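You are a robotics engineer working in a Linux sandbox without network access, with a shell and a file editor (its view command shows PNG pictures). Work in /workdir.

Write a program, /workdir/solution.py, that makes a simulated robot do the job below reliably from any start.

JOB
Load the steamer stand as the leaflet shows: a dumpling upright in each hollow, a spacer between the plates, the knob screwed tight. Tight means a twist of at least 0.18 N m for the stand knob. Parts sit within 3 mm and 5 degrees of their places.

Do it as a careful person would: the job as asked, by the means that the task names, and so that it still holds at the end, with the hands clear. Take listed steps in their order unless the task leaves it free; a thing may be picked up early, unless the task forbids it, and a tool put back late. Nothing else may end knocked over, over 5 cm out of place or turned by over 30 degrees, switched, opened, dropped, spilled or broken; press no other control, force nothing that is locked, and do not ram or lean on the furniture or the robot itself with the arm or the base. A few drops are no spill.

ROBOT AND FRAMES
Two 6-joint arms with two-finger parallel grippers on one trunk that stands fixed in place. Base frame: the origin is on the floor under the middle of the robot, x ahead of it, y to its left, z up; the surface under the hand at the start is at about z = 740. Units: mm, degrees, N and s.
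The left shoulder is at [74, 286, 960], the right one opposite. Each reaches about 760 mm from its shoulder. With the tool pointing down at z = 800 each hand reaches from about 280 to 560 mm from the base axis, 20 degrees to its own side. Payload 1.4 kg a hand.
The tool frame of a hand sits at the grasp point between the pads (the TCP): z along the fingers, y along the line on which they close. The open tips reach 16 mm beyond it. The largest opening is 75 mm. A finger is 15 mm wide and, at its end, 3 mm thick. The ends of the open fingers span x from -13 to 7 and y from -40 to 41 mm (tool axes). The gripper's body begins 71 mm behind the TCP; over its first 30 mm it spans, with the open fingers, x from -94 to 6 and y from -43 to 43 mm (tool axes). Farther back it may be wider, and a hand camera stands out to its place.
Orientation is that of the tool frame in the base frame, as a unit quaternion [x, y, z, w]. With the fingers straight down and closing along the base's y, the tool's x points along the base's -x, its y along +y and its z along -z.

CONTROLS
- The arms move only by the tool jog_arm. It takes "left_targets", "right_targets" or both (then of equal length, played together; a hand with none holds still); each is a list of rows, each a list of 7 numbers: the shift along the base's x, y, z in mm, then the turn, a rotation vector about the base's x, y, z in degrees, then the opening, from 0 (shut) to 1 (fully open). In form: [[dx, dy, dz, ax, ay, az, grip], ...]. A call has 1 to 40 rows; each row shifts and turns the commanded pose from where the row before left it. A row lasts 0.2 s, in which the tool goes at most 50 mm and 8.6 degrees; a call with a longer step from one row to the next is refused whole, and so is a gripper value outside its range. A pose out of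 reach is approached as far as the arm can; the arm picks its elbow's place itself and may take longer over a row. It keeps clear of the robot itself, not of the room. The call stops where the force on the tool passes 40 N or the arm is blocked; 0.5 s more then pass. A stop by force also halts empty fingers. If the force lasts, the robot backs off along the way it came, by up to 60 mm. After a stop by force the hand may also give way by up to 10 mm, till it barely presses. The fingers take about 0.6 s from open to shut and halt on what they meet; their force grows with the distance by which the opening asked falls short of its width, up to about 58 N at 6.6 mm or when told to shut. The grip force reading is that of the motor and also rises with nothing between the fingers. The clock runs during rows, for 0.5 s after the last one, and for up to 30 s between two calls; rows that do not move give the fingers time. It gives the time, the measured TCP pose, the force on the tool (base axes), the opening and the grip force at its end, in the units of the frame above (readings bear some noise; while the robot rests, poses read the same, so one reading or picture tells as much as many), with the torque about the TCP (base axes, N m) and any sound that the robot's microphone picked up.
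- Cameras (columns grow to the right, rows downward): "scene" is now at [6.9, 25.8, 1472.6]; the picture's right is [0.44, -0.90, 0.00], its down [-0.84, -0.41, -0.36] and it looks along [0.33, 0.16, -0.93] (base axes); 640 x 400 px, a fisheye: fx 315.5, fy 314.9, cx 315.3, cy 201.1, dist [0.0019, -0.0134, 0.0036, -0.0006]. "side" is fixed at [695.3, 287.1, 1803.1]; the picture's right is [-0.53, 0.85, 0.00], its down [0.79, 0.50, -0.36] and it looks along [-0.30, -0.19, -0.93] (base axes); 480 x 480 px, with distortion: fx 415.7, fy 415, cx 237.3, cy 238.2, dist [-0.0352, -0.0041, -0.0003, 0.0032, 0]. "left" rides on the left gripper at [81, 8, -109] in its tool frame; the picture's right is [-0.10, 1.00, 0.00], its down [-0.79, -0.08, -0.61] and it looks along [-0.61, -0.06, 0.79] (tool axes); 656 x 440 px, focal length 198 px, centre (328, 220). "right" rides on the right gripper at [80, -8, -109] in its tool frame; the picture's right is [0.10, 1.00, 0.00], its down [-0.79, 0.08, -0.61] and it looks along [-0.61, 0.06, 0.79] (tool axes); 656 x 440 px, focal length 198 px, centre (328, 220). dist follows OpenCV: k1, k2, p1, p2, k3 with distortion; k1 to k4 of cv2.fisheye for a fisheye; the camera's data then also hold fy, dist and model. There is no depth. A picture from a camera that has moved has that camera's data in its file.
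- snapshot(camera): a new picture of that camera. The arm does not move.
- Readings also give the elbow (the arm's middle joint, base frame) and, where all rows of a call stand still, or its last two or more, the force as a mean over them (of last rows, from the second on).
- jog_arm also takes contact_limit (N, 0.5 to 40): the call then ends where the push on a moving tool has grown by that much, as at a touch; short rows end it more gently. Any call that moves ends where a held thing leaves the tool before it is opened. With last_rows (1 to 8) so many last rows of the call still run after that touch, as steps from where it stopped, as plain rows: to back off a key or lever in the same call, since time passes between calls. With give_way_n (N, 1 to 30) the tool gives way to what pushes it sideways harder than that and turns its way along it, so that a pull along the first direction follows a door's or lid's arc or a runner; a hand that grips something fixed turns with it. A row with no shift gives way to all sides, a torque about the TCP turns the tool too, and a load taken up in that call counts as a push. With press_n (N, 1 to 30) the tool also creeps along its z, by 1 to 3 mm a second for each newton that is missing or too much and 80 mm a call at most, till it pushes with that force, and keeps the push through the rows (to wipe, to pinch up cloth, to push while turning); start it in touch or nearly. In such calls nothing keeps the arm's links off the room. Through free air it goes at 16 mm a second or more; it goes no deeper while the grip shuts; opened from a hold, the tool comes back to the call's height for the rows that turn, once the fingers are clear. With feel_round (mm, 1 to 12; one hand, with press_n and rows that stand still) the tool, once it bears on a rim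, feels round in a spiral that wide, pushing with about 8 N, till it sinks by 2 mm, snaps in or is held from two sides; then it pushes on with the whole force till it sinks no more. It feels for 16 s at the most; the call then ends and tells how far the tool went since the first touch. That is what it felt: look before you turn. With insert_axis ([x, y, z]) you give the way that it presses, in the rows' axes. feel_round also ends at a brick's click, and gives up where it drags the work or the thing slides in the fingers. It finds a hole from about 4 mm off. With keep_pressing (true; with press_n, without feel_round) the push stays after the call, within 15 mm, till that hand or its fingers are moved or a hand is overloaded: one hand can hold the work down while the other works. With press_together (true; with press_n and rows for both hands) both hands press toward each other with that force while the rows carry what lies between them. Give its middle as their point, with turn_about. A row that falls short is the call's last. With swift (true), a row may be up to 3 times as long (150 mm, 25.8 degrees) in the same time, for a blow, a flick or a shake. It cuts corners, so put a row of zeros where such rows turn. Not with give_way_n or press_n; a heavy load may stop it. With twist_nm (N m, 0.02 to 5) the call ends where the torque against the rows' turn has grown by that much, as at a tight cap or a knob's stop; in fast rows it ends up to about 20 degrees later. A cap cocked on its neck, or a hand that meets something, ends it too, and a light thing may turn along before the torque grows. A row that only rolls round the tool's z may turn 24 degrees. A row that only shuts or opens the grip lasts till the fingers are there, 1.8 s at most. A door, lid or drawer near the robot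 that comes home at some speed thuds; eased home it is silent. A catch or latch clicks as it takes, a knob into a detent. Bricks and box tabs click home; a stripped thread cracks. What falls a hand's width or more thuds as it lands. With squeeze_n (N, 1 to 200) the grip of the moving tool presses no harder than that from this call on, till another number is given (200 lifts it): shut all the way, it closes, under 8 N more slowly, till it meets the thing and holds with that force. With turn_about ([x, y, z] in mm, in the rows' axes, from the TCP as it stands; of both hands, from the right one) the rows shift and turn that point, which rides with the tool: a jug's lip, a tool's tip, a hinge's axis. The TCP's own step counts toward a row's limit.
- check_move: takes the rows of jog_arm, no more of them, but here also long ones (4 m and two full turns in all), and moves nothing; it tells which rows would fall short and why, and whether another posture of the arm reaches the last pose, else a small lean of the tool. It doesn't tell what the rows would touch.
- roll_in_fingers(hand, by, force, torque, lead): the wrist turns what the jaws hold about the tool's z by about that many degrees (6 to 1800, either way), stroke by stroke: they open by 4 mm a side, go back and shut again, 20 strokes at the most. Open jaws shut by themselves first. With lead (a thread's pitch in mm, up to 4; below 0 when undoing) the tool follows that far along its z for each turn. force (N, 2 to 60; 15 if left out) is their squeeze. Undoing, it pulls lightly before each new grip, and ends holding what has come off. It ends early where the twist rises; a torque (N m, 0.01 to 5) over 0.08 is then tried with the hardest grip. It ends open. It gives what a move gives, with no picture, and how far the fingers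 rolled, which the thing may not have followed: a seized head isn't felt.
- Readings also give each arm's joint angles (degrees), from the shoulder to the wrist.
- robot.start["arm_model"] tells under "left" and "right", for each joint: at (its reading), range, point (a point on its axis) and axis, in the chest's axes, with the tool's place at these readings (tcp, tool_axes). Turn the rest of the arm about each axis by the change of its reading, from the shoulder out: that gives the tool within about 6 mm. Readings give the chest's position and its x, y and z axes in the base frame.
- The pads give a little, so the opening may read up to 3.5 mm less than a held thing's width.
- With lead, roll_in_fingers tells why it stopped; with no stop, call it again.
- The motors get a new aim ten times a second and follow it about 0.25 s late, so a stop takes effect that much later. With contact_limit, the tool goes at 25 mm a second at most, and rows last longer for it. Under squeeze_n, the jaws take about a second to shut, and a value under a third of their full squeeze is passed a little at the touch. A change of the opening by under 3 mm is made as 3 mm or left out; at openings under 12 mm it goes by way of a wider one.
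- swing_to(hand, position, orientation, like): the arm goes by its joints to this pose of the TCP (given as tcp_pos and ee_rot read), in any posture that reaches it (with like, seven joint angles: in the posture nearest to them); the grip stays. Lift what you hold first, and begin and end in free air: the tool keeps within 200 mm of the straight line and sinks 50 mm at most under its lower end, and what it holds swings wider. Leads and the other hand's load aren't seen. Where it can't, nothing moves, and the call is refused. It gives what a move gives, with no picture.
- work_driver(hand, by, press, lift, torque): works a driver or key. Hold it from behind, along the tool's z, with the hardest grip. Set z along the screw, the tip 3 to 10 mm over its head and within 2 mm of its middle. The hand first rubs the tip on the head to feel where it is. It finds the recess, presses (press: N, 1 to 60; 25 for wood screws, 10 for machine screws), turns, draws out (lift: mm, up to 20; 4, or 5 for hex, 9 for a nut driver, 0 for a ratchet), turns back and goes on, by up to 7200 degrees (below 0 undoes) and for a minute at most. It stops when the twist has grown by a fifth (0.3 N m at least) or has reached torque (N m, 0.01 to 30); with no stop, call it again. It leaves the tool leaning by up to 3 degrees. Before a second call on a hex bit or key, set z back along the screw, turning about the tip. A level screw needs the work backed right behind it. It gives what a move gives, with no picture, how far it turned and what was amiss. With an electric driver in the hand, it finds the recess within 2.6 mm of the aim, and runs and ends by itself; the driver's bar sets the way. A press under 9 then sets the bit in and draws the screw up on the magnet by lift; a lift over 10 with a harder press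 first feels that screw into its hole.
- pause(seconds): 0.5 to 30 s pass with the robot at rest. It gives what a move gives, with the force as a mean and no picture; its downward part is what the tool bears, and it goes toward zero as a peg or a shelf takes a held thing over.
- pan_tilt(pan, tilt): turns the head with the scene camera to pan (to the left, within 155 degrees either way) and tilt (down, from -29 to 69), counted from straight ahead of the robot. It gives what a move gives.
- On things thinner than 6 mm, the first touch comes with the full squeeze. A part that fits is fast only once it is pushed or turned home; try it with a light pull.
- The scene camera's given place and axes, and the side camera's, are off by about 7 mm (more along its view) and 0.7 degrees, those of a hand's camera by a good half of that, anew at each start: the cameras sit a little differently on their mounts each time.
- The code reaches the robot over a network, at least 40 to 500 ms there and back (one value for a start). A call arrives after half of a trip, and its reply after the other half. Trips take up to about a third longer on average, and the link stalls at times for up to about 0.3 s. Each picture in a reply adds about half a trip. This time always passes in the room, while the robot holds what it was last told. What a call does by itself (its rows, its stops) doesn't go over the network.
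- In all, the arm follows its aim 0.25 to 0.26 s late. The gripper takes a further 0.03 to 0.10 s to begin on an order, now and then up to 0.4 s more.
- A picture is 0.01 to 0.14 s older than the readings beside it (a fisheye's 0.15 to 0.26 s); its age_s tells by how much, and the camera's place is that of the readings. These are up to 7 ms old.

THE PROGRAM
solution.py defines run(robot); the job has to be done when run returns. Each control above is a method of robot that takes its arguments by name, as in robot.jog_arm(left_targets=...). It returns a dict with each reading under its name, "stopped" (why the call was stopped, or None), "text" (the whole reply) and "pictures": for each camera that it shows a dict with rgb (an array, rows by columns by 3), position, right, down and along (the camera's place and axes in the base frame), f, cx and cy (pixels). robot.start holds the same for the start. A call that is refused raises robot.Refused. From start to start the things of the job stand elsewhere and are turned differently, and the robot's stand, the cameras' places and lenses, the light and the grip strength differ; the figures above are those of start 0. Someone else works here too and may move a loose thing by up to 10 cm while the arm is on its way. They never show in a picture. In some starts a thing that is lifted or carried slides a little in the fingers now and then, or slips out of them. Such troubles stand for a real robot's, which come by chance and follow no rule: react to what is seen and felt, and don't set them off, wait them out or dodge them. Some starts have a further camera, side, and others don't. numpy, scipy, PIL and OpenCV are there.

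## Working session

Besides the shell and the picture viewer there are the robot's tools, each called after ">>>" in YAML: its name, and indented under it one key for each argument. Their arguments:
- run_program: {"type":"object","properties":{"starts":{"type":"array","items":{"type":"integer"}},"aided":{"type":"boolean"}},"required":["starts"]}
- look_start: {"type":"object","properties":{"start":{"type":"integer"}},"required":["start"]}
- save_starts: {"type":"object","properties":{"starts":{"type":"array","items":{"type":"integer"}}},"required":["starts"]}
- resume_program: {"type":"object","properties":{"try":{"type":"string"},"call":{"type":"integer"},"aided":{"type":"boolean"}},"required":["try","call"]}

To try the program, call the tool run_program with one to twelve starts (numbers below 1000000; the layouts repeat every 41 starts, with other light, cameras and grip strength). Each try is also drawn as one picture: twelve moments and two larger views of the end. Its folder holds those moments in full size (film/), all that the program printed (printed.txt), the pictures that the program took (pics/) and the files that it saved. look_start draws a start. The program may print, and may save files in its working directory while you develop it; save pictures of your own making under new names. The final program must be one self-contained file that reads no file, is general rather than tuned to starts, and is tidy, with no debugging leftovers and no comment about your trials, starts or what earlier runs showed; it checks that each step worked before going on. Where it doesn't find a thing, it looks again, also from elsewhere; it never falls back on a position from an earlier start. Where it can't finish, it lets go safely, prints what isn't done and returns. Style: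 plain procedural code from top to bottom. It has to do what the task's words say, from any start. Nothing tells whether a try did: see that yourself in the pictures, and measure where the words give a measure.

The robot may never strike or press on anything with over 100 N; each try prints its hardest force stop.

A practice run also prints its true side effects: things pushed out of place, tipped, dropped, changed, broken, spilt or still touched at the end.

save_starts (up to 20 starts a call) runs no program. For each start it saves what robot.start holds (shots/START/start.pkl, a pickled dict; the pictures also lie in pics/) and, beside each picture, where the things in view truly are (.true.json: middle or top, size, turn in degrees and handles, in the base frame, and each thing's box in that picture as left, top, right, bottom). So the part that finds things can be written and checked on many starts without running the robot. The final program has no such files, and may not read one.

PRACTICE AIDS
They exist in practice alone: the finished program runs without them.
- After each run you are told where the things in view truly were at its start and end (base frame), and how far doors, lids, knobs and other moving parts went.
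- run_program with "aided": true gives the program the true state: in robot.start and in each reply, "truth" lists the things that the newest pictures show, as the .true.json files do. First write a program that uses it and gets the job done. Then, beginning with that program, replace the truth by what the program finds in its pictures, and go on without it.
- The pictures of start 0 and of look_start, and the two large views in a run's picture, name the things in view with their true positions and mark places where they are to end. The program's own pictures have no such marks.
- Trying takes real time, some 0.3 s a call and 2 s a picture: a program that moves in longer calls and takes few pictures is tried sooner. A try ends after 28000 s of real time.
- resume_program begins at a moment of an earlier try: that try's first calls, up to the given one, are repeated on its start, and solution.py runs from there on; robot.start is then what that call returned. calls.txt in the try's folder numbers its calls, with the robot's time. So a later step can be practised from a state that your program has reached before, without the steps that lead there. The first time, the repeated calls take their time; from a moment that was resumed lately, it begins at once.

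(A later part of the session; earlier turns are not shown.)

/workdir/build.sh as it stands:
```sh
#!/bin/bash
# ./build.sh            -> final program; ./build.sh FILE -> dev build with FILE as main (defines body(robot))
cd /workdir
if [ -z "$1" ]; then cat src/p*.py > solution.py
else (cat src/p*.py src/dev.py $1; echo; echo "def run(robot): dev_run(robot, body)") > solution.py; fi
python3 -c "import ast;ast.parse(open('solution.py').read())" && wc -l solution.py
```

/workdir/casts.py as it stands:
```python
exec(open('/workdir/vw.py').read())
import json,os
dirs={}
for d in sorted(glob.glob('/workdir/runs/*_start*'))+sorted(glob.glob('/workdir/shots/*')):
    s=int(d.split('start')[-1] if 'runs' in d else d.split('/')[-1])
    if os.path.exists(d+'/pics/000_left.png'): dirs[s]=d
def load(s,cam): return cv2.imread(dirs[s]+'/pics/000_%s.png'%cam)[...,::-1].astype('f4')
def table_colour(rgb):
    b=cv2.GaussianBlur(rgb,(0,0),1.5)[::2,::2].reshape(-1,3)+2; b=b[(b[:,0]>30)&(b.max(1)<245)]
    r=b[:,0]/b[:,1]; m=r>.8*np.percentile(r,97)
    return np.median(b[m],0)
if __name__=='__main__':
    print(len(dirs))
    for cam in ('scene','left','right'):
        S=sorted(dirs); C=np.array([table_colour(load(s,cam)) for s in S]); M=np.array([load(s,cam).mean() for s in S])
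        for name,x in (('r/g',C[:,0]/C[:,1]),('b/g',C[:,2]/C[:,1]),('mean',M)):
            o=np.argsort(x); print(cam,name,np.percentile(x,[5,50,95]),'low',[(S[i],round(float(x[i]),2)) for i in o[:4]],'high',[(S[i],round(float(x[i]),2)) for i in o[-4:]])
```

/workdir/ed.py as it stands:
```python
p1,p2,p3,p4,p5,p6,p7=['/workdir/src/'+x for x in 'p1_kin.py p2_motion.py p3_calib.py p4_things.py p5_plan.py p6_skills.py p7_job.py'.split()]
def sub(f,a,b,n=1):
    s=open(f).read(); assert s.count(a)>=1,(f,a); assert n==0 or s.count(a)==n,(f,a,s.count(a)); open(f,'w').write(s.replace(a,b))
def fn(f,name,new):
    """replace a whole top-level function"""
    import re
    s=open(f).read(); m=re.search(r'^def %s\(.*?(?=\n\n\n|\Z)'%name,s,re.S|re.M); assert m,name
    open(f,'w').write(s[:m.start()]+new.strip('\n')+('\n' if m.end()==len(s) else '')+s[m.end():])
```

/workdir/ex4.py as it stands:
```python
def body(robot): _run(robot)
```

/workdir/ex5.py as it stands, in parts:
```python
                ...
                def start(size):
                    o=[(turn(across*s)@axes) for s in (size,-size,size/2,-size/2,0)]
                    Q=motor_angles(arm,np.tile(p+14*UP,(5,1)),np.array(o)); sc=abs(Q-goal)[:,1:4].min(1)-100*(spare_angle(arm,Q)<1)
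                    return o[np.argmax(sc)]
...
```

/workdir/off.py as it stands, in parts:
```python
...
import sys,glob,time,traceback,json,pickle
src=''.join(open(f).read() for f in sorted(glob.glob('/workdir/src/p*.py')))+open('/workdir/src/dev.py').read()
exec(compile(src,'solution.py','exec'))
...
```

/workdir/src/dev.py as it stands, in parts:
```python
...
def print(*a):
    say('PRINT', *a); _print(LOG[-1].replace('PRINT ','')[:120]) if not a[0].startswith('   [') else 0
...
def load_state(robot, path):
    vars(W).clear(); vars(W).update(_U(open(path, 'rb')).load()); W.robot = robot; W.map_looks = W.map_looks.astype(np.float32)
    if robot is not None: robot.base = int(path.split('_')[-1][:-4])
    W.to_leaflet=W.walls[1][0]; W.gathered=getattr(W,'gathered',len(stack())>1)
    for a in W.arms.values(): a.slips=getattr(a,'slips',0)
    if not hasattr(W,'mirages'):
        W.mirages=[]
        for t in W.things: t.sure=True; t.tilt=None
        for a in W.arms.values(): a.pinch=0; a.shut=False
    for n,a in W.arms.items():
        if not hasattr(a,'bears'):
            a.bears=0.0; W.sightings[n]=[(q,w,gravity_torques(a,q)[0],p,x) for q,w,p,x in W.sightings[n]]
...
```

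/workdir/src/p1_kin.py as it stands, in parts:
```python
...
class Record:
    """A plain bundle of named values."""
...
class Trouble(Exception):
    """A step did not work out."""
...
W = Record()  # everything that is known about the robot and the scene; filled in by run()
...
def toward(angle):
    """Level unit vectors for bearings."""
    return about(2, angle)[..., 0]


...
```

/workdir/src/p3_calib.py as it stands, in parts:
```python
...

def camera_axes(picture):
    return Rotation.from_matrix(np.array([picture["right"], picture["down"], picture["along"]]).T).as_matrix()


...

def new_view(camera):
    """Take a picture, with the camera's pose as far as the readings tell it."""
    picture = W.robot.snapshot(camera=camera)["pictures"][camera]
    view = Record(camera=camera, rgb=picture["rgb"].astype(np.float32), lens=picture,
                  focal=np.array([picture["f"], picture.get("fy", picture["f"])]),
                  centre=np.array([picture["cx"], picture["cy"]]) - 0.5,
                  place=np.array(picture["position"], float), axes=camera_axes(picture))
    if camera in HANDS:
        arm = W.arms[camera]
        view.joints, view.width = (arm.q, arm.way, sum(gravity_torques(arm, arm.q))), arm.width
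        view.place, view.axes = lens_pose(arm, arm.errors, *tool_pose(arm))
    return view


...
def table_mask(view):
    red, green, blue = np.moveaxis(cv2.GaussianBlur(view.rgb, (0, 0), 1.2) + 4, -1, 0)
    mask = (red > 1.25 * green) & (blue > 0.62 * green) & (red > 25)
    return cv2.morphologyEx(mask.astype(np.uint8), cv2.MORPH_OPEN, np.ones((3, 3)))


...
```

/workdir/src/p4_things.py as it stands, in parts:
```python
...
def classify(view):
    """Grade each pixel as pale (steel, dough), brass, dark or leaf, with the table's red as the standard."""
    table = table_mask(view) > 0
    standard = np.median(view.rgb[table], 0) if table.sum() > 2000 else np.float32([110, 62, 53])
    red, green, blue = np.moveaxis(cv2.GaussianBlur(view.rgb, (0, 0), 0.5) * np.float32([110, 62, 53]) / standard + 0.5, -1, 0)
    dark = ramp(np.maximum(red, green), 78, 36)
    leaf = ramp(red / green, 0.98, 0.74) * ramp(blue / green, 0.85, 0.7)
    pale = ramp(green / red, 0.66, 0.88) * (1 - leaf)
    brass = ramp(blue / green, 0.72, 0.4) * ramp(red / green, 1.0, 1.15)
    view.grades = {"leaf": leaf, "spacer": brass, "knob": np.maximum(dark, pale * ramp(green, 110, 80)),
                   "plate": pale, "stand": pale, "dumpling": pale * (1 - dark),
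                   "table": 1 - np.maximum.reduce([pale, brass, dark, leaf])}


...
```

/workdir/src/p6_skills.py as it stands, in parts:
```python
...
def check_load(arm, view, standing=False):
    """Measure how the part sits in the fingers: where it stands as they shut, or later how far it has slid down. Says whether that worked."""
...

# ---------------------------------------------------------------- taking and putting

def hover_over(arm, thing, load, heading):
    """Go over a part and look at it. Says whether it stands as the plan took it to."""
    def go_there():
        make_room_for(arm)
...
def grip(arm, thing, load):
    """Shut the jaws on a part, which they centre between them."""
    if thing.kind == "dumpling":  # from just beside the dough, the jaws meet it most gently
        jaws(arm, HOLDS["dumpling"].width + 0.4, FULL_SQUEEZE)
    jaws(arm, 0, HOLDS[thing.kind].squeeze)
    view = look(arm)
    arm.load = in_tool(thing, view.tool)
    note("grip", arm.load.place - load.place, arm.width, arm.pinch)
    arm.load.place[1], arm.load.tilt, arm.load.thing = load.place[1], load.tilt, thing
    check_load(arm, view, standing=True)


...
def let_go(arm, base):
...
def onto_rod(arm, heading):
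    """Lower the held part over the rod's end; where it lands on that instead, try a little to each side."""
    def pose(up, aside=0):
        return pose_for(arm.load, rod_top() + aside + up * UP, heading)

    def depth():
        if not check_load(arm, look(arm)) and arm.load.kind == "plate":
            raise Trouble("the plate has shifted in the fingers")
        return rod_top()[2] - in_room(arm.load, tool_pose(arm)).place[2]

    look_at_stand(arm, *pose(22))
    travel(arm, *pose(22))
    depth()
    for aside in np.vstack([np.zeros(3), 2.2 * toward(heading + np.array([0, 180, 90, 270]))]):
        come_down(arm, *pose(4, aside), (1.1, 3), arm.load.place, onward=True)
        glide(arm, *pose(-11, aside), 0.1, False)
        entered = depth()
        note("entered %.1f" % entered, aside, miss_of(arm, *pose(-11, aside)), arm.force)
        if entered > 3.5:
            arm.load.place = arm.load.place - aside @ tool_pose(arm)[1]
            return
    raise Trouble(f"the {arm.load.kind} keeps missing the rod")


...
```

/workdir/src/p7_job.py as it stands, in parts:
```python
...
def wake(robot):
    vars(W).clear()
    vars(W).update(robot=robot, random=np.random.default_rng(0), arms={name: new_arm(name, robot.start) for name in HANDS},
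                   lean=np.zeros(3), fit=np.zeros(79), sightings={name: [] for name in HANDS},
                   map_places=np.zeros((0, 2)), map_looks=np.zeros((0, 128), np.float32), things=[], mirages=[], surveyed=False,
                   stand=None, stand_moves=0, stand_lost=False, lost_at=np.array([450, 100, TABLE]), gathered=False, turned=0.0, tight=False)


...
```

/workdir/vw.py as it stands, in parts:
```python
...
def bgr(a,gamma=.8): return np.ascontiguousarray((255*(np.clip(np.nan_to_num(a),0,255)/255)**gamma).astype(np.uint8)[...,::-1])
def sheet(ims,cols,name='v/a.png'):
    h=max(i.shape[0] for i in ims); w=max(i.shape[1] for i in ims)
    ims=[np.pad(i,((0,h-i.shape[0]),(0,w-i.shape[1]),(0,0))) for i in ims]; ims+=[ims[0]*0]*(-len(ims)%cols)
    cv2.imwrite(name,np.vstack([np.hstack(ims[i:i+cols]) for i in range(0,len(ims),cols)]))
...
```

View /workdir/v/a.png

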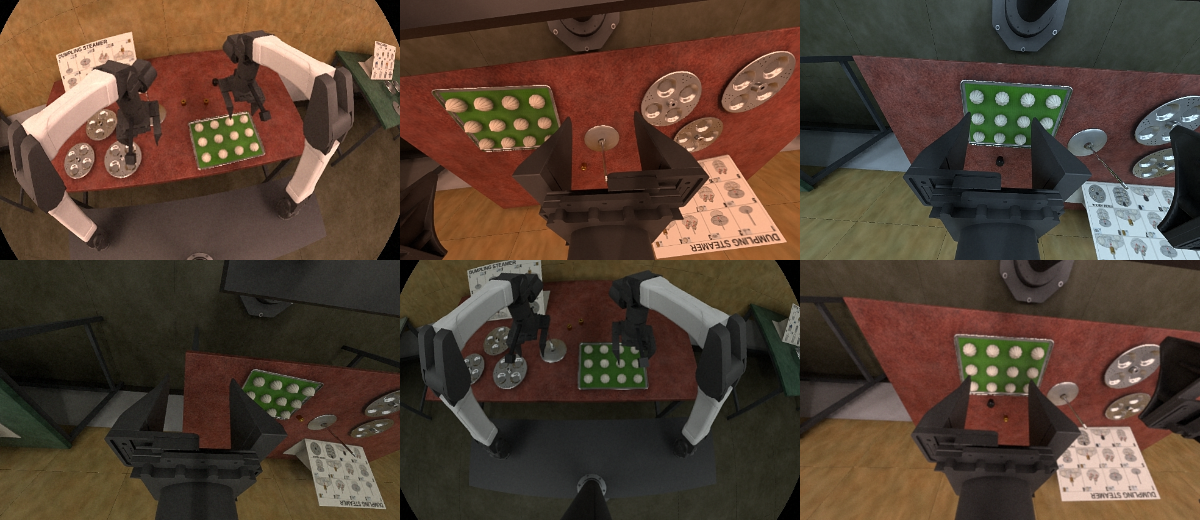

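```bash
cd /workdir; cat > /tmp/e.py <<'EOF'
from ed import *
sub(p3,'''def new_view(camera):
''','''def colour_gains(picture):
    """What takes a camera's colour cast out; the reddest large patch that it shows is the table."""
    pixels = cv2.GaussianBlur(picture["rgb"].astype(np.float32), (0, 0), 1.5).reshape(-1, 3)
    pixels = pixels[pixels.min(1) > 15]
    redness = pixels[:, 0] / pixels[:, 1]
    gains = TABLE_RED / np.median(pixels[redness > 0.8 * np.percentile(redness, 97)], 0)
    return gains / gains[1]


def new_view(camera):
''')
sub(p3,'rgb=picture["rgb"].astype(np.float32), lens=picture','rgb=picture["rgb"] * W.gains[camera], lens=picture')
sub(p3,'''def camera_axes(picture):''','''TABLE_RED = np.float32([110, 62, 53])


def camera_axes(picture):''')
sub(p4,'np.float32([110, 62, 53])','TABLE_RED',2)
sub(p7,'''                   lean=np.zeros(3),''','''                   gains={camera: colour_gains(picture) for camera, picture in robot.start["pictures"].items()},
                   lean=np.zeros(3),''')
sub(p6,'''    check_load(arm, view, standing=True)
''','''    if not check_load(arm, view, standing=True) and thing.kind == "spacer" and load.tilt is None and arm.width > 22.6:
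        let_go(arm, thing.place).sure = False
        raise Trouble("the spacer has tipped over between the jaws")
''')
sub(p6,'''np.vstack([np.zeros(3), 2.2 * toward(heading + np.array([0, 180, 90, 270]))])''','''np.vstack([np.zeros(3), 2.2 * toward(heading + SIDES), 3.2 * toward(heading + SIDES + 45)])''')
sub(p6,'''# ---------------------------------------------------------------- taking and putting
''','''# ---------------------------------------------------------------- taking and putting

SIDES = np.array([0, 180, 90, 270])

''')
sub('/workdir/src/dev.py',"    W.to_leaflet=W.walls[1][0];","    if robot is not None and not hasattr(W,'gains'): W.gains={c:np.ones(3,'f4') for c in ('left','right','scene')}\n    W.to_leaflet=W.walls[1][0];")
EOF
PYTHONPATH=. python3 /tmp/e.py; sed -n 1,12p src/p3_calib.py; cat > /tmp/a.py <<'EOF'
exec(open('/workdir/casts.py').read().split("if __name__")[0])
S=sorted(dirs)
for cam in ('scene','left','right'):
    G=np.array([colour_gains({'rgb':load(s,cam).astype('u1')}) for s in S]); print(cam,G.dtype,np.percentile(G[:,0],[0,5,50,95,100]),np.percentile(G[:,2],[0,5,50,95,100]))
ims=[]
for s,c in [(423,'scene'),(88,'left'),(469,'right'),(547,'right')]:
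    r=load(s,c).astype('u1'); v=Record(rgb=r*colour_gains({'rgb':r})); print(v.rgb.dtype); classify(v)
    ims+=[cv2.resize(bgr(v.rgb,1),(300,200)),cv2.resize(bgr(np.dstack([table_mask(v),v.grades['leaf'],v.grades['plate']]).astype('f4')*255,1),(300,200))]
sheet(ims,4)
EOF
python3 /tmp/a.py 2>&1 | tail -8; sed -n 82,112p src/p3_calib.py
```

```text
# ---------------------------------------------------------------- cameras

TABLE_RED = np.float32([110, 62, 53])


def camera_axes(picture):
    return Rotation.from_matrix(np.array([picture["right"], picture["down"], picture["along"]]).T).as_matrix()


def fisheye_radius(view, angle):
scene float32 [0.78 0.93 0.99 1.05 1.08] [0.92 0.94 1.   1.1  1.16]
left float32 [0.72 0.94 1.01 1.09 1.14] [0.89 0.93 1.   1.09 1.26]
right float32 [0.88 0.96 1.01 1.08 1.16] [0.88 0.93 0.99 1.06 1.11]
float32
float32
float32
float32


# ---------------------------------------------------------------- calibration on the table top

def table_mask(view):
    red, green, blue = np.moveaxis(cv2.GaussianBlur(view.rgb, (0, 0), 1.2) + 4, -1, 0)
    mask = (red > 1.25 * green) & (blue > 0.62 * green) & (red > 25)
    return cv2.morphologyEx(mask.astype(np.uint8), cv2.MORPH_OPEN, np.ones((3, 3)))


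def find_marks(view):
    """Find marks in the table's mottle, in a picture that is first laid flat on the table."""
    height = view.place[2] - TABLE
    step = 1.25 if view.camera in HANDS else 2.0
    middle = view.place + 0.5 * height * unit(view.axes[:, 2] * [1, 1, 0])
    grid = level_grid(middle, min(2.6 * height, 320 * step), step, TABLE)
    pixels = project(view, grid)
    grey = cv2.GaussianBlur(np.log(view.rgb @ np.float32([0.5, 0.35, 0.15]) + 5), (0, 0), 0.6)
    valid = sample(cv2.erode(table_mask(view), np.ones((5, 5))).astype(np.float32), pixels, 0) > 0.99
    detail = np.minimum(length(np.gradient(pixels, axis=0)), length(np.gradient(pixels, axis=1)))
    valid = (valid & (detail > 0.35) & (length(grid - view.place) < 3.5 * height)).astype(np.float32)
    view.mark_rays, view.mark_looks = np.zeros((0, 3)), np.zeros((0, 128), np.float32)
    if valid.sum() < 500:
        return
    flat = sample(grey, pixels, 0) * valid
    fine, coarse = (cv2.GaussianBlur(flat, (0, 0), mm / step) / (cv2.GaussianBlur(valid, (0, 0), mm / step) + 1e-6)
                    for mm in (1.0, 9.0))
    mottle = (fine - coarse) * valid
    image = np.clip(128 + 45 * mottle / (mottle[valid > 0].std() + 1e-6), 0, 255).astype(np.uint8)
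    finder = cv2.SIFT_create(contrastThreshold=0.03, enable_precise_upscale=True)
    keys = finder.detect(image, cv2.erode(valid.astype(np.uint8), np.ones((9, 9))))
```

View /workdir/v/a.png

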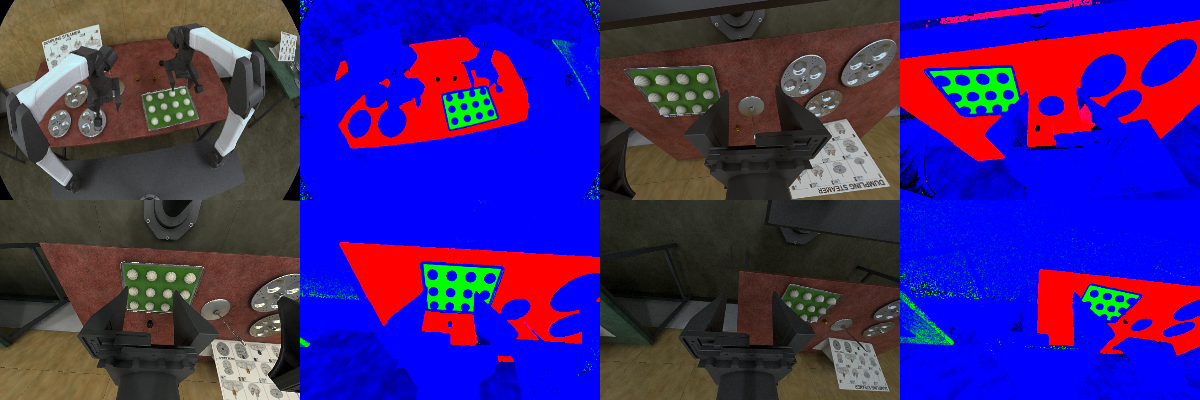

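```bash
cd /workdir; ./build.sh ex4.py; mkdir -p bak/s054 && cp src/* bak/s054/ 2>/dev/null
```

```text
2628 solution.py
```

>>> run_program:
  starts: [423,88,469,547,411,426,420,415,472,555,422,414]
  aided: true

```text
start 423: the program ran to its end; ended at 1469 s after 713 calls; force stops 0; side effects: none; picture: runs/058_start423/film.png
truly, at the start (base frame, mm): steamer stand middle [578.0, 107.0, 824.0], turned -16.0 degrees; steamer plate middle [384.0, 249.0, 754.0], turned -90.0 degrees; rice dumpling middle [329.0, -93.0, 764.0], turned -88.0 degrees; rice dumpling middle [332.0, -161.0, 764.0], turned -51.0 degrees; rice dumpling middle [335.0, -229.0, 764.0], turned -14.0 degrees; rice dumpling middle [337.0, -297.0, 764.0], turned 23.0 degrees; brass spacer middle [610.0, -41.0, 752.0], turned -137.0 degrees; steamer plate middle [401.0, 468.0, 754.0], turned -71.0 degrees; rice dumpling middle [397.0, -91.0, 764.0], turned -51.0 degrees; rice dumpling middle [400.0, -158.0, 764.0], turned -14.0 degrees; rice dumpling middle [403.0, -226.0, 764.0], turned 23.0 degrees; rice dumpling middle [405.0, -294.0, 764.0], turned 60.0 degrees; brass spacer middle [595.0, -144.0, 752.0], turned -116.0 degrees; steamer plate middle [568.0, 365.0, 754.0], turned -50.0 degrees; rice dumpling middle [465.0, -88.0, 764.0], turned -14.0 degrees; rice dumpling middle [468.0, -156.0, 764.0], turned 23.0 degrees
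truly, at the end (base frame, mm): steamer stand middle [350.0, 72.0, 824.0], turned -36.0 degrees; steamer plate middle [349.0, 72.0, 776.0], turned -130.0 degrees; rice dumpling middle [398.0, 77.0, 785.0], turned -69.0 degrees; rice dumpling middle [300.0, 68.0, 785.0], turned 49.0 degrees; rice dumpling middle [347.0, 122.0, 837.0], turned 134.0 degrees; rice dumpling middle [346.0, 122.0, 889.0], turned 51.0 degrees; brass spacer middle [349.0, 72.0, 854.0], turned -119.0 degrees; steamer plate middle [350.0, 72.0, 880.0], turned -131.0 degrees; rice dumpling middle [347.0, 120.0, 785.0], turned 37.0 degrees; rice dumpling middle [354.0, 22.0, 785.0], turned -65.0 degrees; rice dumpling middle [301.0, 65.0, 837.0], turned 162.0 degrees; rice dumpling middle [398.0, 75.0, 889.0], turned 38.0 degrees; brass spacer middle [350.0, 71.0, 802.0], turned -78.0 degrees; steamer plate middle [349.0, 71.0, 828.0], turned -131.0 degrees; rice dumpling middle [299.0, 69.0, 889.0], turned -16.0 degrees; rice dumpling middle [399.0, 75.0, 837.0], turned 11.0 degrees
[711 1461s] The steamer stand is loaded and its knob is tight.
real 1475 cpu 138

start 88: the program ran to its end; ended at 1590 s after 732 calls; force stops 0; side effects: none; picture: runs/058_start88/film.png
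truly, at the start (base frame, mm): steamer stand middle [483.0, 22.0, 824.0], turned 177.0 degrees; steamer plate middle [364.0, 232.0, 754.0], turned -111.0 degrees; rice dumpling middle [312.0, -134.0, 764.0], turned -95.0 degrees; rice dumpling middle [306.0, -202.0, 764.0], turned -58.0 degrees; rice dumpling middle [301.0, -270.0, 764.0], turned -21.0 degrees; rice dumpling middle [296.0, -338.0, 764.0], turned 16.0 degrees; brass spacer middle [611.0, -66.0, 752.0], turned 125.0 degrees; steamer plate middle [346.0, 465.0, 754.0], turned -70.0 degrees; rice dumpling middle [380.0, -140.0, 764.0], turned -58.0 degrees; rice dumpling middle [374.0, -207.0, 764.0], turned -21.0 degrees; rice dumpling middle [369.0, -275.0, 764.0], turned 16.0 degrees; rice dumpling middle [364.0, -343.0, 764.0], turned 53.0 degrees; brass spacer middle [588.0, -145.0, 752.0], turned -53.0 degrees; steamer plate middle [518.0, 365.0, 754.0], turned -50.0 degrees; rice dumpling middle [447.0, -145.0, 764.0], turned -21.0 degrees; rice dumpling middle [442.0, -213.0, 764.0], turned 16.0 degrees
truly, at the end (base frame, mm): steamer stand middle [312.0, 44.0, 824.0], turned 159.0 degrees; steamer plate middle [312.0, 44.0, 776.0], turned 132.0 degrees; rice dumpling middle [316.0, 93.0, 889.0], turned -97.0 degrees; rice dumpling middle [363.0, 41.0, 785.0], turned -129.0 degrees; rice dumpling middle [361.0, 41.0, 837.0], turned -3.0 degrees; rice dumpling middle [362.0, 41.0, 889.0], turned 14.0 degrees; brass spacer middle [312.0, 44.0, 854.0], turned 154.0 degrees; steamer plate middle [312.0, 43.0, 880.0], turned -139.0 degrees; rice dumpling middle [311.0, -7.0, 785.0], turned -169.0 degrees; rice dumpling middle [315.0, 93.0, 785.0], turned 102.0 degrees; rice dumpling middle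 [315.0, 93.0, 837.0], turned 64.0 degrees; rice dumpling middle [310.0, -6.0, 837.0], turned 92.0 degrees; brass spacer middle [311.0, 44.0, 802.0], turned -14.0 degrees; steamer plate middle [312.0, 43.0, 828.0], turned -139.0 degrees; rice dumpling middle [262.0, 47.0, 889.0], turned -22.0 degrees; rice dumpling middle [263.0, 46.0, 785.0], turned 125.0 degrees
[161 367s] Trying again: the right arm stopped short: stopped in row 20 (right hand): the held thing left the tool; the 
[397 866s] Trying again: the left arm stopped short: stopped in row 12 (left hand): the held thing left the tool; the co
[730 1580s] The steamer stand is loaded and its knob is tight.
real 1597 cpu 176

start 469: the program ran to its end; ended at 1295 s after 716 calls; force stops 0; side effects: none; picture: runs/058_start469/film.png
truly, at the start (base frame, mm): steamer stand middle [497.0, 171.0, 824.0], turned 48.0 degrees; steamer plate middle [399.0, 363.0, 754.0], turned -89.0 degrees; rice dumpling middle [352.0, 11.0, 764.0], turned -90.0 degrees; rice dumpling middle [351.0, -57.0, 764.0], turned -53.0 degrees; rice dumpling middle [351.0, -125.0, 764.0], turned -16.0 degrees; rice dumpling middle [351.0, -193.0, 764.0], turned 21.0 degrees; brass spacer middle [616.0, 102.0, 752.0], turned -100.0 degrees; steamer plate middle [418.0, 591.0, 754.0], turned -83.0 degrees; rice dumpling middle [420.0, 11.0, 764.0], turned -53.0 degrees; rice dumpling middle [419.0, -57.0, 764.0], turned -16.0 degrees; rice dumpling middle [419.0, -125.0, 764.0], turned 21.0 degrees; rice dumpling middle [419.0, -193.0, 764.0], turned 58.0 degrees; brass spacer middle [646.0, 48.0, 752.0], turned -121.0 degrees; steamer plate middle [568.0, 465.0, 754.0], turned -50.0 degrees; rice dumpling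 middle [488.0, 11.0, 764.0], turned -16.0 degrees; rice dumpling middle [487.0, -57.0, 764.0], turned 21.0 degrees
truly, at the end (base frame, mm): steamer stand middle [368.0, 156.0, 824.0], turned 43.0 degrees; steamer plate middle [368.0, 156.0, 776.0], turned 64.0 degrees; rice dumpling middle [352.0, 202.0, 785.0], turned 8.0 degrees; rice dumpling middle [385.0, 108.0, 785.0], turned -54.0 degrees; rice dumpling middle [416.0, 171.0, 837.0], turned -8.0 degrees; rice dumpling middle [320.0, 141.0, 889.0], turned 49.0 degrees; brass spacer middle [368.0, 156.0, 802.0], turned -91.0 degrees; steamer plate middle [368.0, 155.0, 880.0], turned -118.0 degrees; rice dumpling middle [320.0, 141.0, 785.0], turned -105.0 degrees; rice dumpling middle [415.0, 172.0, 785.0], turned -88.0 degrees; rice dumpling middle [353.0, 203.0, 837.0], turned 19.0 degrees; rice dumpling middle [415.0, 171.0, 889.0], turned 115.0 degrees; brass spacer middle [368.0, 155.0, 854.0], turned -123.0 degrees; steamer plate middle [368.0, 155.0, 828.0], turned -117.0 degrees; rice dumpling middle [353.0, 203.0, 889.0], turned -49.0 degrees; rice dumpling middle [322.0, 141.0, 837.0], turned 49.0 degrees
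[714 1289s] The steamer stand is loaded and its knob is tight.
real 1434 cpu 147

start 547: the program ran to its end; ended at 1833 s after 792 calls; force stops 0; side effects: none; picture: runs/058_start547/film.png
truly, at the start (base frame, mm): steamer stand middle [606.0, 183.0, 824.0], turned -116.0 degrees; steamer plate middle [446.0, 365.0, 754.0], turned -90.0 degrees; rice dumpling middle [414.0, -33.0, 764.0], turned -96.0 degrees; rice dumpling middle [407.0, -101.0, 764.0], turned -59.0 degrees; rice dumpling middle [400.0, -169.0, 764.0], turned -22.0 degrees; rice dumpling middle [393.0, -236.0, 764.0], turned 15.0 degrees; brass spacer middle [575.0, 42.0, 752.0], turned -100.0 degrees; steamer plate middle [446.0, 565.0, 754.0], turned -70.0 degrees; rice dumpling middle [482.0, -41.0, 764.0], turned -59.0 degrees; rice dumpling middle [475.0, -108.0, 764.0], turned -22.0 degrees; rice dumpling middle [467.0, -176.0, 764.0], turned 15.0 degrees; rice dumpling middle [460.0, -244.0, 764.0], turned 52.0 degrees; brass spacer middle [697.0, 22.0, 752.0], turned -54.0 degrees; steamer plate middle [620.0, 462.0, 754.0], turned -52.0 degrees; rice dumpling middle [550.0, -48.0, 764.0], turned -22.0 degrees; rice dumpling middle [542.0, -116.0, 764.0], turned 15.0 degrees
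truly, at the end (base frame, mm): steamer stand middle [408.0, 175.0, 824.0], turned -126.0 degrees; steamer plate middle [408.0, 174.0, 776.0], turned -112.0 degrees; rice dumpling middle [456.0, 193.0, 785.0], turned -138.0 degrees; rice dumpling middle [364.0, 156.0, 785.0], turned 1.0 degrees; rice dumpling middle [390.0, 220.0, 837.0], turned -15.0 degrees; rice dumpling middle [388.0, 223.0, 889.0], turned 42.0 degrees; steamer plate middle [408.0, 175.0, 880.0], turned -114.0 degrees; rice dumpling middle [389.0, 218.0, 785.0], turned -76.0 degrees; rice dumpling middle [426.0, 129.0, 785.0], turned 36.0 degrees; rice dumpling middle [361.0, 155.0, 837.0], turned 36.0 degrees; rice dumpling middle [362.0, 156.0, 889.0], turned 49.0 degrees; brass spacer middle [408.0, 175.0, 802.0], turned -33.0 degrees; steamer plate middle [408.0, 174.0, 828.0], turned -113.0 degrees; rice dumpling middle [453.0, 193.0, 889.0], turned 4.0 degrees; rice dumpling middle [455.0, 191.0, 837.0], turned -59.0 degrees; rice dumpling middle [426.0, 126.0, 837.0], turned 108.0 degrees
[403 903s] Trying again: the left arm stopped short: stopped in row 6 (left hand): the held thing left the tool; the com
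[790 1824s] The steamer stand is loaded and its knob is tight.
real 1740 cpu 177

start 411: the program ran to its end; ended at 1655 s after 803 calls; force stops 0; side effects: none; picture: runs/058_start411/film.png
truly, at the start (base frame, mm): steamer stand middle [531.0, 56.0, 824.0], turned -94.0 degrees; steamer plate middle [395.0, 244.0, 754.0], turned -78.0 degrees; rice dumpling middle [365.0, -96.0, 764.0], turned -89.0 degrees; rice dumpling middle [367.0, -164.0, 764.0], turned -52.0 degrees; rice dumpling middle [368.0, -232.0, 764.0], turned -15.0 degrees; rice dumpling middle [370.0, -300.0, 764.0], turned 22.0 degrees; brass spacer middle [714.0, 39.0, 752.0], turned 58.0 degrees; steamer plate middle [396.0, 465.0, 754.0], turned -70.0 degrees; rice dumpling middle [433.0, -94.0, 764.0], turned -52.0 degrees; rice dumpling middle [435.0, -162.0, 764.0], turned -15.0 degrees; rice dumpling middle [436.0, -230.0, 764.0], turned 22.0 degrees; rice dumpling middle [438.0, -298.0, 764.0], turned 59.0 degrees; brass spacer middle [685.0, -156.0, 752.0], turned -118.0 degrees; steamer plate middle [578.0, 367.0, 754.0], turned -44.0 degrees; rice dumpling middle [501.0, -92.0, 764.0], turned -15.0 degrees; rice dumpling middle [503.0, -160.0, 764.0], turned 22.0 degrees
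truly, at the end (base frame, mm): steamer stand middle [352.0, 61.0, 824.0], turned -107.0 degrees; steamer plate middle [351.0, 61.0, 776.0], turned -39.0 degrees; rice dumpling middle [401.0, 65.0, 837.0], turned -70.0 degrees; rice dumpling middle [303.0, 56.0, 785.0], turned 48.0 degrees; rice dumpling middle [350.0, 109.0, 837.0], turned 35.0 degrees; rice dumpling middle [301.0, 57.0, 889.0], turned 21.0 degrees; brass spacer middle [351.0, 61.0, 854.0], turned 72.0 degrees; steamer plate middle [351.0, 61.0, 880.0], turned -131.0 degrees; rice dumpling middle [348.0, 112.0, 785.0], turned 28.0 degrees; rice dumpling middle [356.0, 12.0, 785.0], turned -65.0 degrees; rice dumpling middle [303.0, 57.0, 837.0], turned 151.0 degrees; rice dumpling middle [346.0, 109.0, 889.0], turned 49.0 degrees; brass spacer middle [352.0, 60.0, 802.0], turned -88.0 degrees; steamer plate middle [352.0, 60.0, 828.0], turned -40.0 degrees; rice dumpling middle [399.0, 63.0, 889.0], turned 3.0 degrees; rice dumpling middle [400.0, 64.0, 785.0], turned 32.0 degrees
[801 1646s] The steamer stand is loaded and its knob is tight.
real 1684 cpu 151

start 426: the program ran to its end; ended at 1619 s after 777 calls; force stops 0; side effects: none; picture: runs/058_start426/film.png
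truly, at the start (base frame, mm): steamer stand middle [528.0, 138.0, 824.0], turned -106.0 degrees; steamer plate middle [396.0, 315.0, 754.0], turned -90.0 degrees; rice dumpling middle [342.0, -45.0, 764.0], turned -89.0 degrees; rice dumpling middle [343.0, -113.0, 764.0], turned -52.0 degrees; rice dumpling middle [344.0, -181.0, 764.0], turned -15.0 degrees; rice dumpling middle [344.0, -249.0, 764.0], turned 22.0 degrees; brass spacer middle [659.0, -41.0, 752.0], turned -108.0 degrees; steamer plate middle [438.0, 572.0, 754.0], turned -52.0 degrees; rice dumpling middle [410.0, -45.0, 764.0], turned -52.0 degrees; rice dumpling middle [411.0, -113.0, 764.0], turned -15.0 degrees; rice dumpling middle [412.0, -181.0, 764.0], turned 22.0 degrees; rice dumpling middle [412.0, -249.0, 764.0], turned 59.0 degrees; brass spacer middle [572.0, -119.0, 752.0], turned -66.0 degrees; steamer plate middle [587.0, 385.0, 754.0], turned -50.0 degrees; rice dumpling middle [478.0, -44.0, 764.0], turned -15.0 degrees; rice dumpling middle [479.0, -112.0, 764.0], turned 22.0 degrees
truly, at the end (base frame, mm): steamer stand middle [368.0, 106.0, 824.0], turned -118.0 degrees; steamer plate middle [368.0, 106.0, 776.0], turned -34.0 degrees; rice dumpling middle [419.0, 114.0, 785.0], turned -71.0 degrees; rice dumpling middle [319.0, 98.0, 785.0], turned 56.0 degrees; rice dumpling middle [357.0, 155.0, 837.0], turned -38.0 degrees; rice dumpling middle [359.0, 154.0, 889.0], turned 49.0 degrees; brass spacer middle [367.0, 106.0, 854.0], turned -115.0 degrees; steamer plate middle [367.0, 106.0, 880.0], turned -125.0 degrees; rice dumpling middle [359.0, 154.0, 785.0], turned 117.0 degrees; rice dumpling middle [379.0, 59.0, 785.0], turned -87.0 degrees; rice dumpling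 middle [318.0, 97.0, 837.0], turned 159.0 degrees; rice dumpling middle [414.0, 115.0, 889.0], turned 6.0 degrees; brass spacer middle [368.0, 106.0, 802.0], turned -158.0 degrees; steamer plate middle [368.0, 106.0, 828.0], turned -34.0 degrees; rice dumpling middle [377.0, 57.0, 889.0], turned -47.0 degrees; rice dumpling middle [417.0, 114.0, 837.0], turned -91.0 degrees
[214 446s] Trying again: the spacer is not where it was.
[775 1611s] The steamer stand is loaded and its knob is tight.
real 1561 cpu 156

start 420: the program ran to its end; ended at 1355 s after 728 calls; force stops 0; side effects: none; picture: runs/058_start420/film.png
truly, at the start (base frame, mm): steamer stand middle [456.0, 175.0, 824.0], turned -109.0 degrees; steamer plate middle [296.0, 365.0, 754.0], turned -90.0 degrees; rice dumpling middle [230.0, 17.0, 764.0], turned -91.0 degrees; rice dumpling middle [229.0, -51.0, 764.0], turned -54.0 degrees; rice dumpling middle [228.0, -119.0, 764.0], turned -17.0 degrees; rice dumpling middle [227.0, -187.0, 764.0], turned 20.0 degrees; brass spacer middle [465.0, 1.0, 752.0], turned -50.0 degrees; steamer plate middle [365.0, 614.0, 754.0], turned -69.0 degrees; rice dumpling middle [298.0, 16.0, 764.0], turned -54.0 degrees; rice dumpling middle [297.0, -52.0, 764.0], turned -17.0 degrees; rice dumpling middle [296.0, -120.0, 764.0], turned 20.0 degrees; rice dumpling middle [295.0, -188.0, 764.0], turned 57.0 degrees; brass spacer middle [612.0, -39.0, 752.0], turned -69.0 degrees; steamer plate middle [468.0, 465.0, 754.0], turned -50.0 degrees; rice dumpling middle [366.0, 15.0, 764.0], turned -17.0 degrees; rice dumpling middle [365.0, -53.0, 764.0], turned 20.0 degrees
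truly, at the end (base frame, mm): steamer stand middle [366.0, 167.0, 824.0], turned -112.0 degrees; steamer plate middle [366.0, 167.0, 776.0], turned -24.0 degrees; rice dumpling middle [321.0, 148.0, 837.0], turned -141.0 degrees; rice dumpling middle [383.0, 120.0, 837.0], turned -25.0 degrees; rice dumpling middle [349.0, 214.0, 889.0], turned -7.0 degrees; rice dumpling middle [319.0, 148.0, 889.0], turned 79.0 degrees; brass spacer middle [366.0, 167.0, 802.0], turned -28.0 degrees; steamer plate middle [366.0, 166.0, 880.0], turned -115.0 degrees; rice dumpling middle [347.0, 212.0, 785.0], turned 66.0 degrees; rice dumpling middle [320.0, 149.0, 785.0], turned -67.0 degrees; rice dumpling middle [413.0, 183.0, 837.0], turned 70.0 degrees; rice dumpling middle [412.0, 184.0, 889.0], turned 107.0 degrees; brass spacer middle [366.0, 166.0, 854.0], turned -40.0 degrees; steamer plate middle [366.0, 166.0, 828.0], turned -114.0 degrees; rice dumpling middle [413.0, 182.0, 785.0], turned 3.0 degrees; rice dumpling middle [385.0, 119.0, 785.0], turned -11.0 degrees
[385 702s] Trying again: the left arm stopped short: stopped in row 7 (left hand): the held thing left the tool; the com
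[725 1342s] The steamer stand is loaded and its knob is tight.
real 1467 cpu 144

start 415: the program ran to its end; ended at 1368 s after 698 calls; force stops 0; side effects: none; picture: runs/058_start415/film.png
truly, at the start (base frame, mm): steamer stand middle [493.0, 194.0, 824.0], turned -150.0 degrees; steamer plate middle [348.0, 396.0, 754.0], turned -93.0 degrees; rice dumpling middle [310.0, 47.0, 764.0], turned -92.0 degrees; rice dumpling middle [308.0, -21.0, 764.0], turned -55.0 degrees; rice dumpling middle [307.0, -89.0, 764.0], turned -18.0 degrees; rice dumpling middle [305.0, -157.0, 764.0], turned 19.0 degrees; brass spacer middle [629.0, 79.0, 752.0], turned 24.0 degrees; steamer plate middle [355.0, 609.0, 754.0], turned -67.0 degrees; rice dumpling middle [378.0, 46.0, 764.0], turned -55.0 degrees; rice dumpling middle [376.0, -22.0, 764.0], turned -18.0 degrees; rice dumpling middle [375.0, -90.0, 764.0], turned 19.0 degrees; rice dumpling middle [373.0, -158.0, 764.0], turned 56.0 degrees; brass spacer middle [556.0, 50.0, 752.0], turned 97.0 degrees; steamer plate middle [518.0, 515.0, 754.0], turned -50.0 degrees; rice dumpling middle [446.0, 44.0, 764.0], turned -18.0 degrees; rice dumpling middle [444.0, -24.0, 764.0], turned 19.0 degrees
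truly, at the end (base frame, mm): steamer stand middle [398.0, 192.0, 824.0], turned -158.0 degrees; steamer plate middle [398.0, 192.0, 776.0], turned 161.0 degrees; rice dumpling middle [353.0, 169.0, 785.0], turned -164.0 degrees; rice dumpling middle [377.0, 236.0, 785.0], turned 44.0 degrees; rice dumpling middle [355.0, 171.0, 837.0], turned -89.0 degrees; rice dumpling middle [376.0, 237.0, 889.0], turned 37.0 degrees; brass spacer middle [398.0, 191.0, 854.0], turned 43.0 degrees; steamer plate middle [398.0, 191.0, 880.0], turned -110.0 degrees; rice dumpling middle [422.0, 148.0, 785.0], turned -6.0 degrees; rice dumpling middle [442.0, 212.0, 785.0], turned 18.0 degrees; rice dumpling middle [377.0, 235.0, 837.0], turned 38.0 degrees; rice dumpling middle [441.0, 213.0, 889.0], turned 124.0 degrees; brass spacer middle [398.0, 191.0, 802.0], turned 97.0 degrees; steamer plate middle [398.0, 192.0, 828.0], turned -109.0 degrees; rice dumpling middle [352.0, 170.0, 889.0], turned -10.0 degrees; rice dumpling middle [442.0, 214.0, 837.0], turned 29.0 degrees
[696 1360s] The steamer stand is loaded and its knob is tight.
real 1469 cpu 147

start 472: the program ran to its end; ended at 1371 s after 743 calls; force stops 0; side effects: none; picture: runs/058_start472/film.png
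truly, at the start (base frame, mm): steamer stand middle [431.0, 165.0, 824.0], turned -85.0 degrees; steamer plate middle [341.0, 363.0, 754.0], turned -90.0 degrees; rice dumpling middle [307.0, 21.0, 764.0], turned -94.0 degrees; rice dumpling middle [302.0, -46.0, 764.0], turned -57.0 degrees; rice dumpling middle [297.0, -114.0, 764.0], turned -20.0 degrees; rice dumpling middle [292.0, -182.0, 764.0], turned 17.0 degrees; brass spacer middle [673.0, 114.0, 752.0], turned -91.0 degrees; steamer plate middle [358.0, 596.0, 754.0], turned -63.0 degrees; rice dumpling middle [375.0, 17.0, 764.0], turned -57.0 degrees; rice dumpling middle [370.0, -51.0, 764.0], turned -20.0 degrees; rice dumpling middle [365.0, -119.0, 764.0], turned 17.0 degrees; rice dumpling middle [360.0, -187.0, 764.0], turned 54.0 degrees; brass spacer middle [524.0, 41.0, 752.0], turned -60.0 degrees; steamer plate middle [563.0, 504.0, 754.0], turned -53.0 degrees; rice dumpling middle [442.0, 12.0, 764.0], turned -20.0 degrees; rice dumpling middle [437.0, -56.0, 764.0], turned 17.0 degrees
truly, at the end (base frame, mm): steamer stand middle [372.0, 161.0, 824.0], turned -85.0 degrees; steamer plate middle [372.0, 160.0, 776.0], turned -24.0 degrees; rice dumpling middle [326.0, 144.0, 785.0], turned -153.0 degrees; rice dumpling middle [390.0, 112.0, 785.0], turned -37.0 degrees; rice dumpling middle [418.0, 177.0, 837.0], turned -51.0 degrees; rice dumpling middle [325.0, 145.0, 889.0], turned 36.0 degrees; brass spacer middle [371.0, 161.0, 802.0], turned -75.0 degrees; steamer plate middle [371.0, 161.0, 880.0], turned -115.0 degrees; rice dumpling middle [354.0, 206.0, 785.0], turned 74.0 degrees; rice dumpling middle [419.0, 178.0, 785.0], turned -40.0 degrees; rice dumpling middle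 [326.0, 145.0, 837.0], turned 65.0 degrees; rice dumpling middle [353.0, 208.0, 889.0], turned 114.0 degrees; brass spacer middle [371.0, 160.0, 854.0], turned -90.0 degrees; steamer plate middle [372.0, 160.0, 828.0], turned -115.0 degrees; rice dumpling middle [389.0, 114.0, 837.0], turned 89.0 degrees; rice dumpling middle [354.0, 205.0, 837.0], turned -124.0 degrees
[198 365s] Trying again: the left arm stopped short: stopped in row 7 (left hand): the held thing left the tool; the com
[300 538s] Trying again: the left arm stopped short: stopped in row 7 (left hand): the held thing left the tool; the com
[740 1359s] The steamer stand is loaded and its knob is tight.
real 1425 cpu 141

start 555: the program ran to its end; ended at 1371 s after 731 calls; force stops 0; side effects: none; picture: runs/058_start555/film.png
truly, at the start (base frame, mm): steamer stand middle [434.0, 151.0, 824.0], turned -24.0 degrees; steamer plate middle [360.0, 350.0, 754.0], turned -84.0 degrees; rice dumpling middle [309.0, 3.0, 764.0], turned -88.0 degrees; rice dumpling middle [311.0, -65.0, 764.0], turned -51.0 degrees; rice dumpling middle [313.0, -133.0, 764.0], turned -14.0 degrees; rice dumpling middle [315.0, -201.0, 764.0], turned 23.0 degrees; brass spacer middle [633.0, 116.0, 752.0], turned -76.0 degrees; steamer plate middle [350.0, 610.0, 754.0], turned -67.0 degrees; rice dumpling middle [377.0, 5.0, 764.0], turned -51.0 degrees; rice dumpling middle [379.0, -63.0, 764.0], turned -14.0 degrees; rice dumpling middle [381.0, -131.0, 764.0], turned 23.0 degrees; rice dumpling middle [383.0, -199.0, 764.0], turned 60.0 degrees; brass spacer middle [539.0, 7.0, 752.0], turned -150.0 degrees; steamer plate middle [518.0, 465.0, 754.0], turned -50.0 degrees; rice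 dumpling middle [445.0, 7.0, 764.0], turned -14.0 degrees; rice dumpling middle [447.0, -61.0, 764.0], turned 23.0 degrees
truly, at the end (base frame, mm): steamer stand middle [333.0, 155.0, 824.0], turned -34.0 degrees; steamer plate middle [333.0, 155.0, 776.0], turned 151.0 degrees; rice dumpling middle [383.0, 169.0, 785.0], turned -59.0 degrees; rice dumpling middle [318.0, 202.0, 785.0], turned 27.0 degrees; rice dumpling middle [382.0, 168.0, 837.0], turned 14.0 degrees; rice dumpling middle [382.0, 168.0, 889.0], turned 49.0 degrees; brass spacer middle [333.0, 155.0, 854.0], turned -91.0 degrees; steamer plate middle [334.0, 155.0, 880.0], turned -121.0 degrees; rice dumpling middle [348.0, 106.0, 785.0], turned -21.0 degrees; rice dumpling middle [287.0, 140.0, 785.0], turned 94.0 degrees; rice dumpling middle [286.0, 142.0, 837.0], turned 161.0 degrees; rice dumpling middle [322.0, 204.0, 889.0], turned 107.0 degrees; brass spacer middle [333.0, 155.0, 802.0], turned -142.0 degrees; steamer plate middle [334.0, 155.0, 828.0], turned -120.0 degrees; rice dumpling middle [286.0, 143.0, 889.0], turned -27.0 degrees; rice dumpling middle [321.0, 203.0, 837.0], turned -10.0 degrees
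[54 134s] Trying again: the left arm stopped short: stopped in row 8 (left hand): the held thing left the tool; the comm
[729 1364s] The steamer stand is loaded and its knob is tight.
real 1453 cpu 136

start 422: the program ran to its end; ended at 1456 s after 707 calls; force stops 0; side effects: none; picture: runs/058_start422/film.png
truly, at the start (base frame, mm): steamer stand middle [487.0, 166.0, 824.0], turned -63.0 degrees; steamer plate middle [346.0, 365.0, 754.0], turned -90.0 degrees; rice dumpling middle [321.0, -25.0, 764.0], turned -95.0 degrees; rice dumpling middle [316.0, -93.0, 764.0], turned -58.0 degrees; rice dumpling middle [310.0, -161.0, 764.0], turned -21.0 degrees; rice dumpling middle [305.0, -229.0, 764.0], turned 16.0 degrees; brass spacer middle [634.0, 39.0, 752.0], turned -92.0 degrees; steamer plate middle [399.0, 607.0, 754.0], turned -65.0 degrees; rice dumpling middle [389.0, -31.0, 764.0], turned -58.0 degrees; rice dumpling middle [384.0, -98.0, 764.0], turned -21.0 degrees; rice dumpling middle [378.0, -166.0, 764.0], turned 16.0 degrees; rice dumpling middle [373.0, -234.0, 764.0], turned 53.0 degrees; brass spacer middle [563.0, -22.0, 752.0], turned -85.0 degrees; steamer plate middle [558.0, 405.0, 754.0], turned -52.0 degrees; rice dumpling middle [457.0, -36.0, 764.0], turned -21.0 degrees; rice dumpling middle [451.0, -104.0, 764.0], turned 16.0 degrees
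truly, at the end (base frame, mm): steamer stand middle [334.0, 129.0, 824.0], turned -77.0 degrees; steamer plate middle [334.0, 129.0, 776.0], turned -33.0 degrees; rice dumpling middle [324.0, 177.0, 785.0], turned 9.0 degrees; rice dumpling middle [346.0, 80.0, 785.0], turned -59.0 degrees; rice dumpling middle [285.0, 119.0, 837.0], turned 108.0 degrees; rice dumpling middle [284.0, 119.0, 889.0], turned 35.0 degrees; brass spacer middle [334.0, 129.0, 854.0], turned -98.0 degrees; steamer plate middle [334.0, 129.0, 880.0], turned -124.0 degrees; rice dumpling middle [287.0, 119.0, 785.0], turned 12.0 degrees; rice dumpling middle [383.0, 139.0, 785.0], turned 25.0 degrees; rice dumpling middle [343.0, 81.0, 837.0], turned -45.0 degrees; rice dumpling middle [323.0, 176.0, 889.0], turned 62.0 degrees; brass spacer middle [333.0, 129.0, 802.0], turned -54.0 degrees; steamer plate middle [334.0, 128.0, 828.0], turned -124.0 degrees; rice dumpling middle [382.0, 139.0, 837.0], turned 87.0 degrees; rice dumpling middle [322.0, 178.0, 837.0], turned -15.0 degrees
[183 393s] Trying again: the left arm stopped short: stopped in row 9 (left hand): the held thing left the tool; the com
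[444 898s] Trying again: the right arm stopped short: stopped in row 8 (right hand): the held thing left the tool; the c
[705 1448s] The steamer stand is loaded and its knob is tight.
real 1503 cpu 151

start 414: the program ran to its end; ended at 1285 s after 662 calls; force stops 0; side effects: none; picture: runs/058_start414/film.png
truly, at the start (base frame, mm): steamer stand middle [373.0, 244.0, 824.0], turned -176.0 degrees; steamer plate middle [246.0, 415.0, 754.0], turned -90.0 degrees; rice dumpling middle [220.0, 64.0, 764.0], turned -96.0 degrees; rice dumpling middle [213.0, -4.0, 764.0], turned -59.0 degrees; rice dumpling middle [206.0, -71.0, 764.0], turned -22.0 degrees; rice dumpling middle [199.0, -139.0, 764.0], turned 15.0 degrees; brass spacer middle [539.0, 183.0, 752.0], turned -103.0 degrees; steamer plate middle [246.0, 615.0, 754.0], turned -70.0 degrees; rice dumpling middle [287.0, 57.0, 764.0], turned -59.0 degrees; rice dumpling middle [280.0, -11.0, 764.0], turned -22.0 degrees; rice dumpling middle [274.0, -78.0, 764.0], turned 15.0 degrees; rice dumpling middle [267.0, -146.0, 764.0], turned 52.0 degrees; brass spacer middle [475.0, 103.0, 752.0], turned 140.0 degrees; steamer plate middle [418.0, 515.0, 754.0], turned -50.0 degrees; rice dumpling middle [355.0, 50.0, 764.0], turned -22.0 degrees; rice dumpling middle [348.0, -18.0, 764.0], turned 15.0 degrees
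truly, at the end (base frame, mm): steamer stand middle [374.0, 244.0, 824.0], turned -176.0 degrees; steamer plate middle [374.0, 244.0, 776.0], turned -11.0 degrees; rice dumpling middle [348.0, 285.0, 889.0], turned -108.0 degrees; rice dumpling middle [333.0, 217.0, 837.0], turned -100.0 degrees; rice dumpling middle [417.0, 271.0, 889.0], turned 77.0 degrees; rice dumpling middle [402.0, 200.0, 889.0], turned -117.0 degrees; brass spacer middle [374.0, 244.0, 854.0], turned -66.0 degrees; steamer plate middle [374.0, 243.0, 880.0], turned -102.0 degrees; rice dumpling middle [346.0, 284.0, 785.0], turned 62.0 degrees; rice dumpling middle [402.0, 203.0, 785.0], turned 18.0 degrees; rice dumpling middle [416.0, 272.0, 837.0], turned 63.0 degrees; rice dumpling middle [401.0, 203.0, 837.0], turned 112.0 degrees; brass spacer middle [374.0, 245.0, 802.0], turned 138.0 degrees; steamer plate middle [374.0, 244.0, 828.0], turned -102.0 degrees; rice dumpling middle [347.0, 285.0, 837.0], turned 37.0 degrees; rice dumpling middle [332.0, 217.0, 785.0], turned -55.0 degrees
[382 727s] Trying again: the left arm has come to the end of its reach.
[660 1278s] The steamer stand is loaded and its knob is tight.
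real 1427 cpu 153
```

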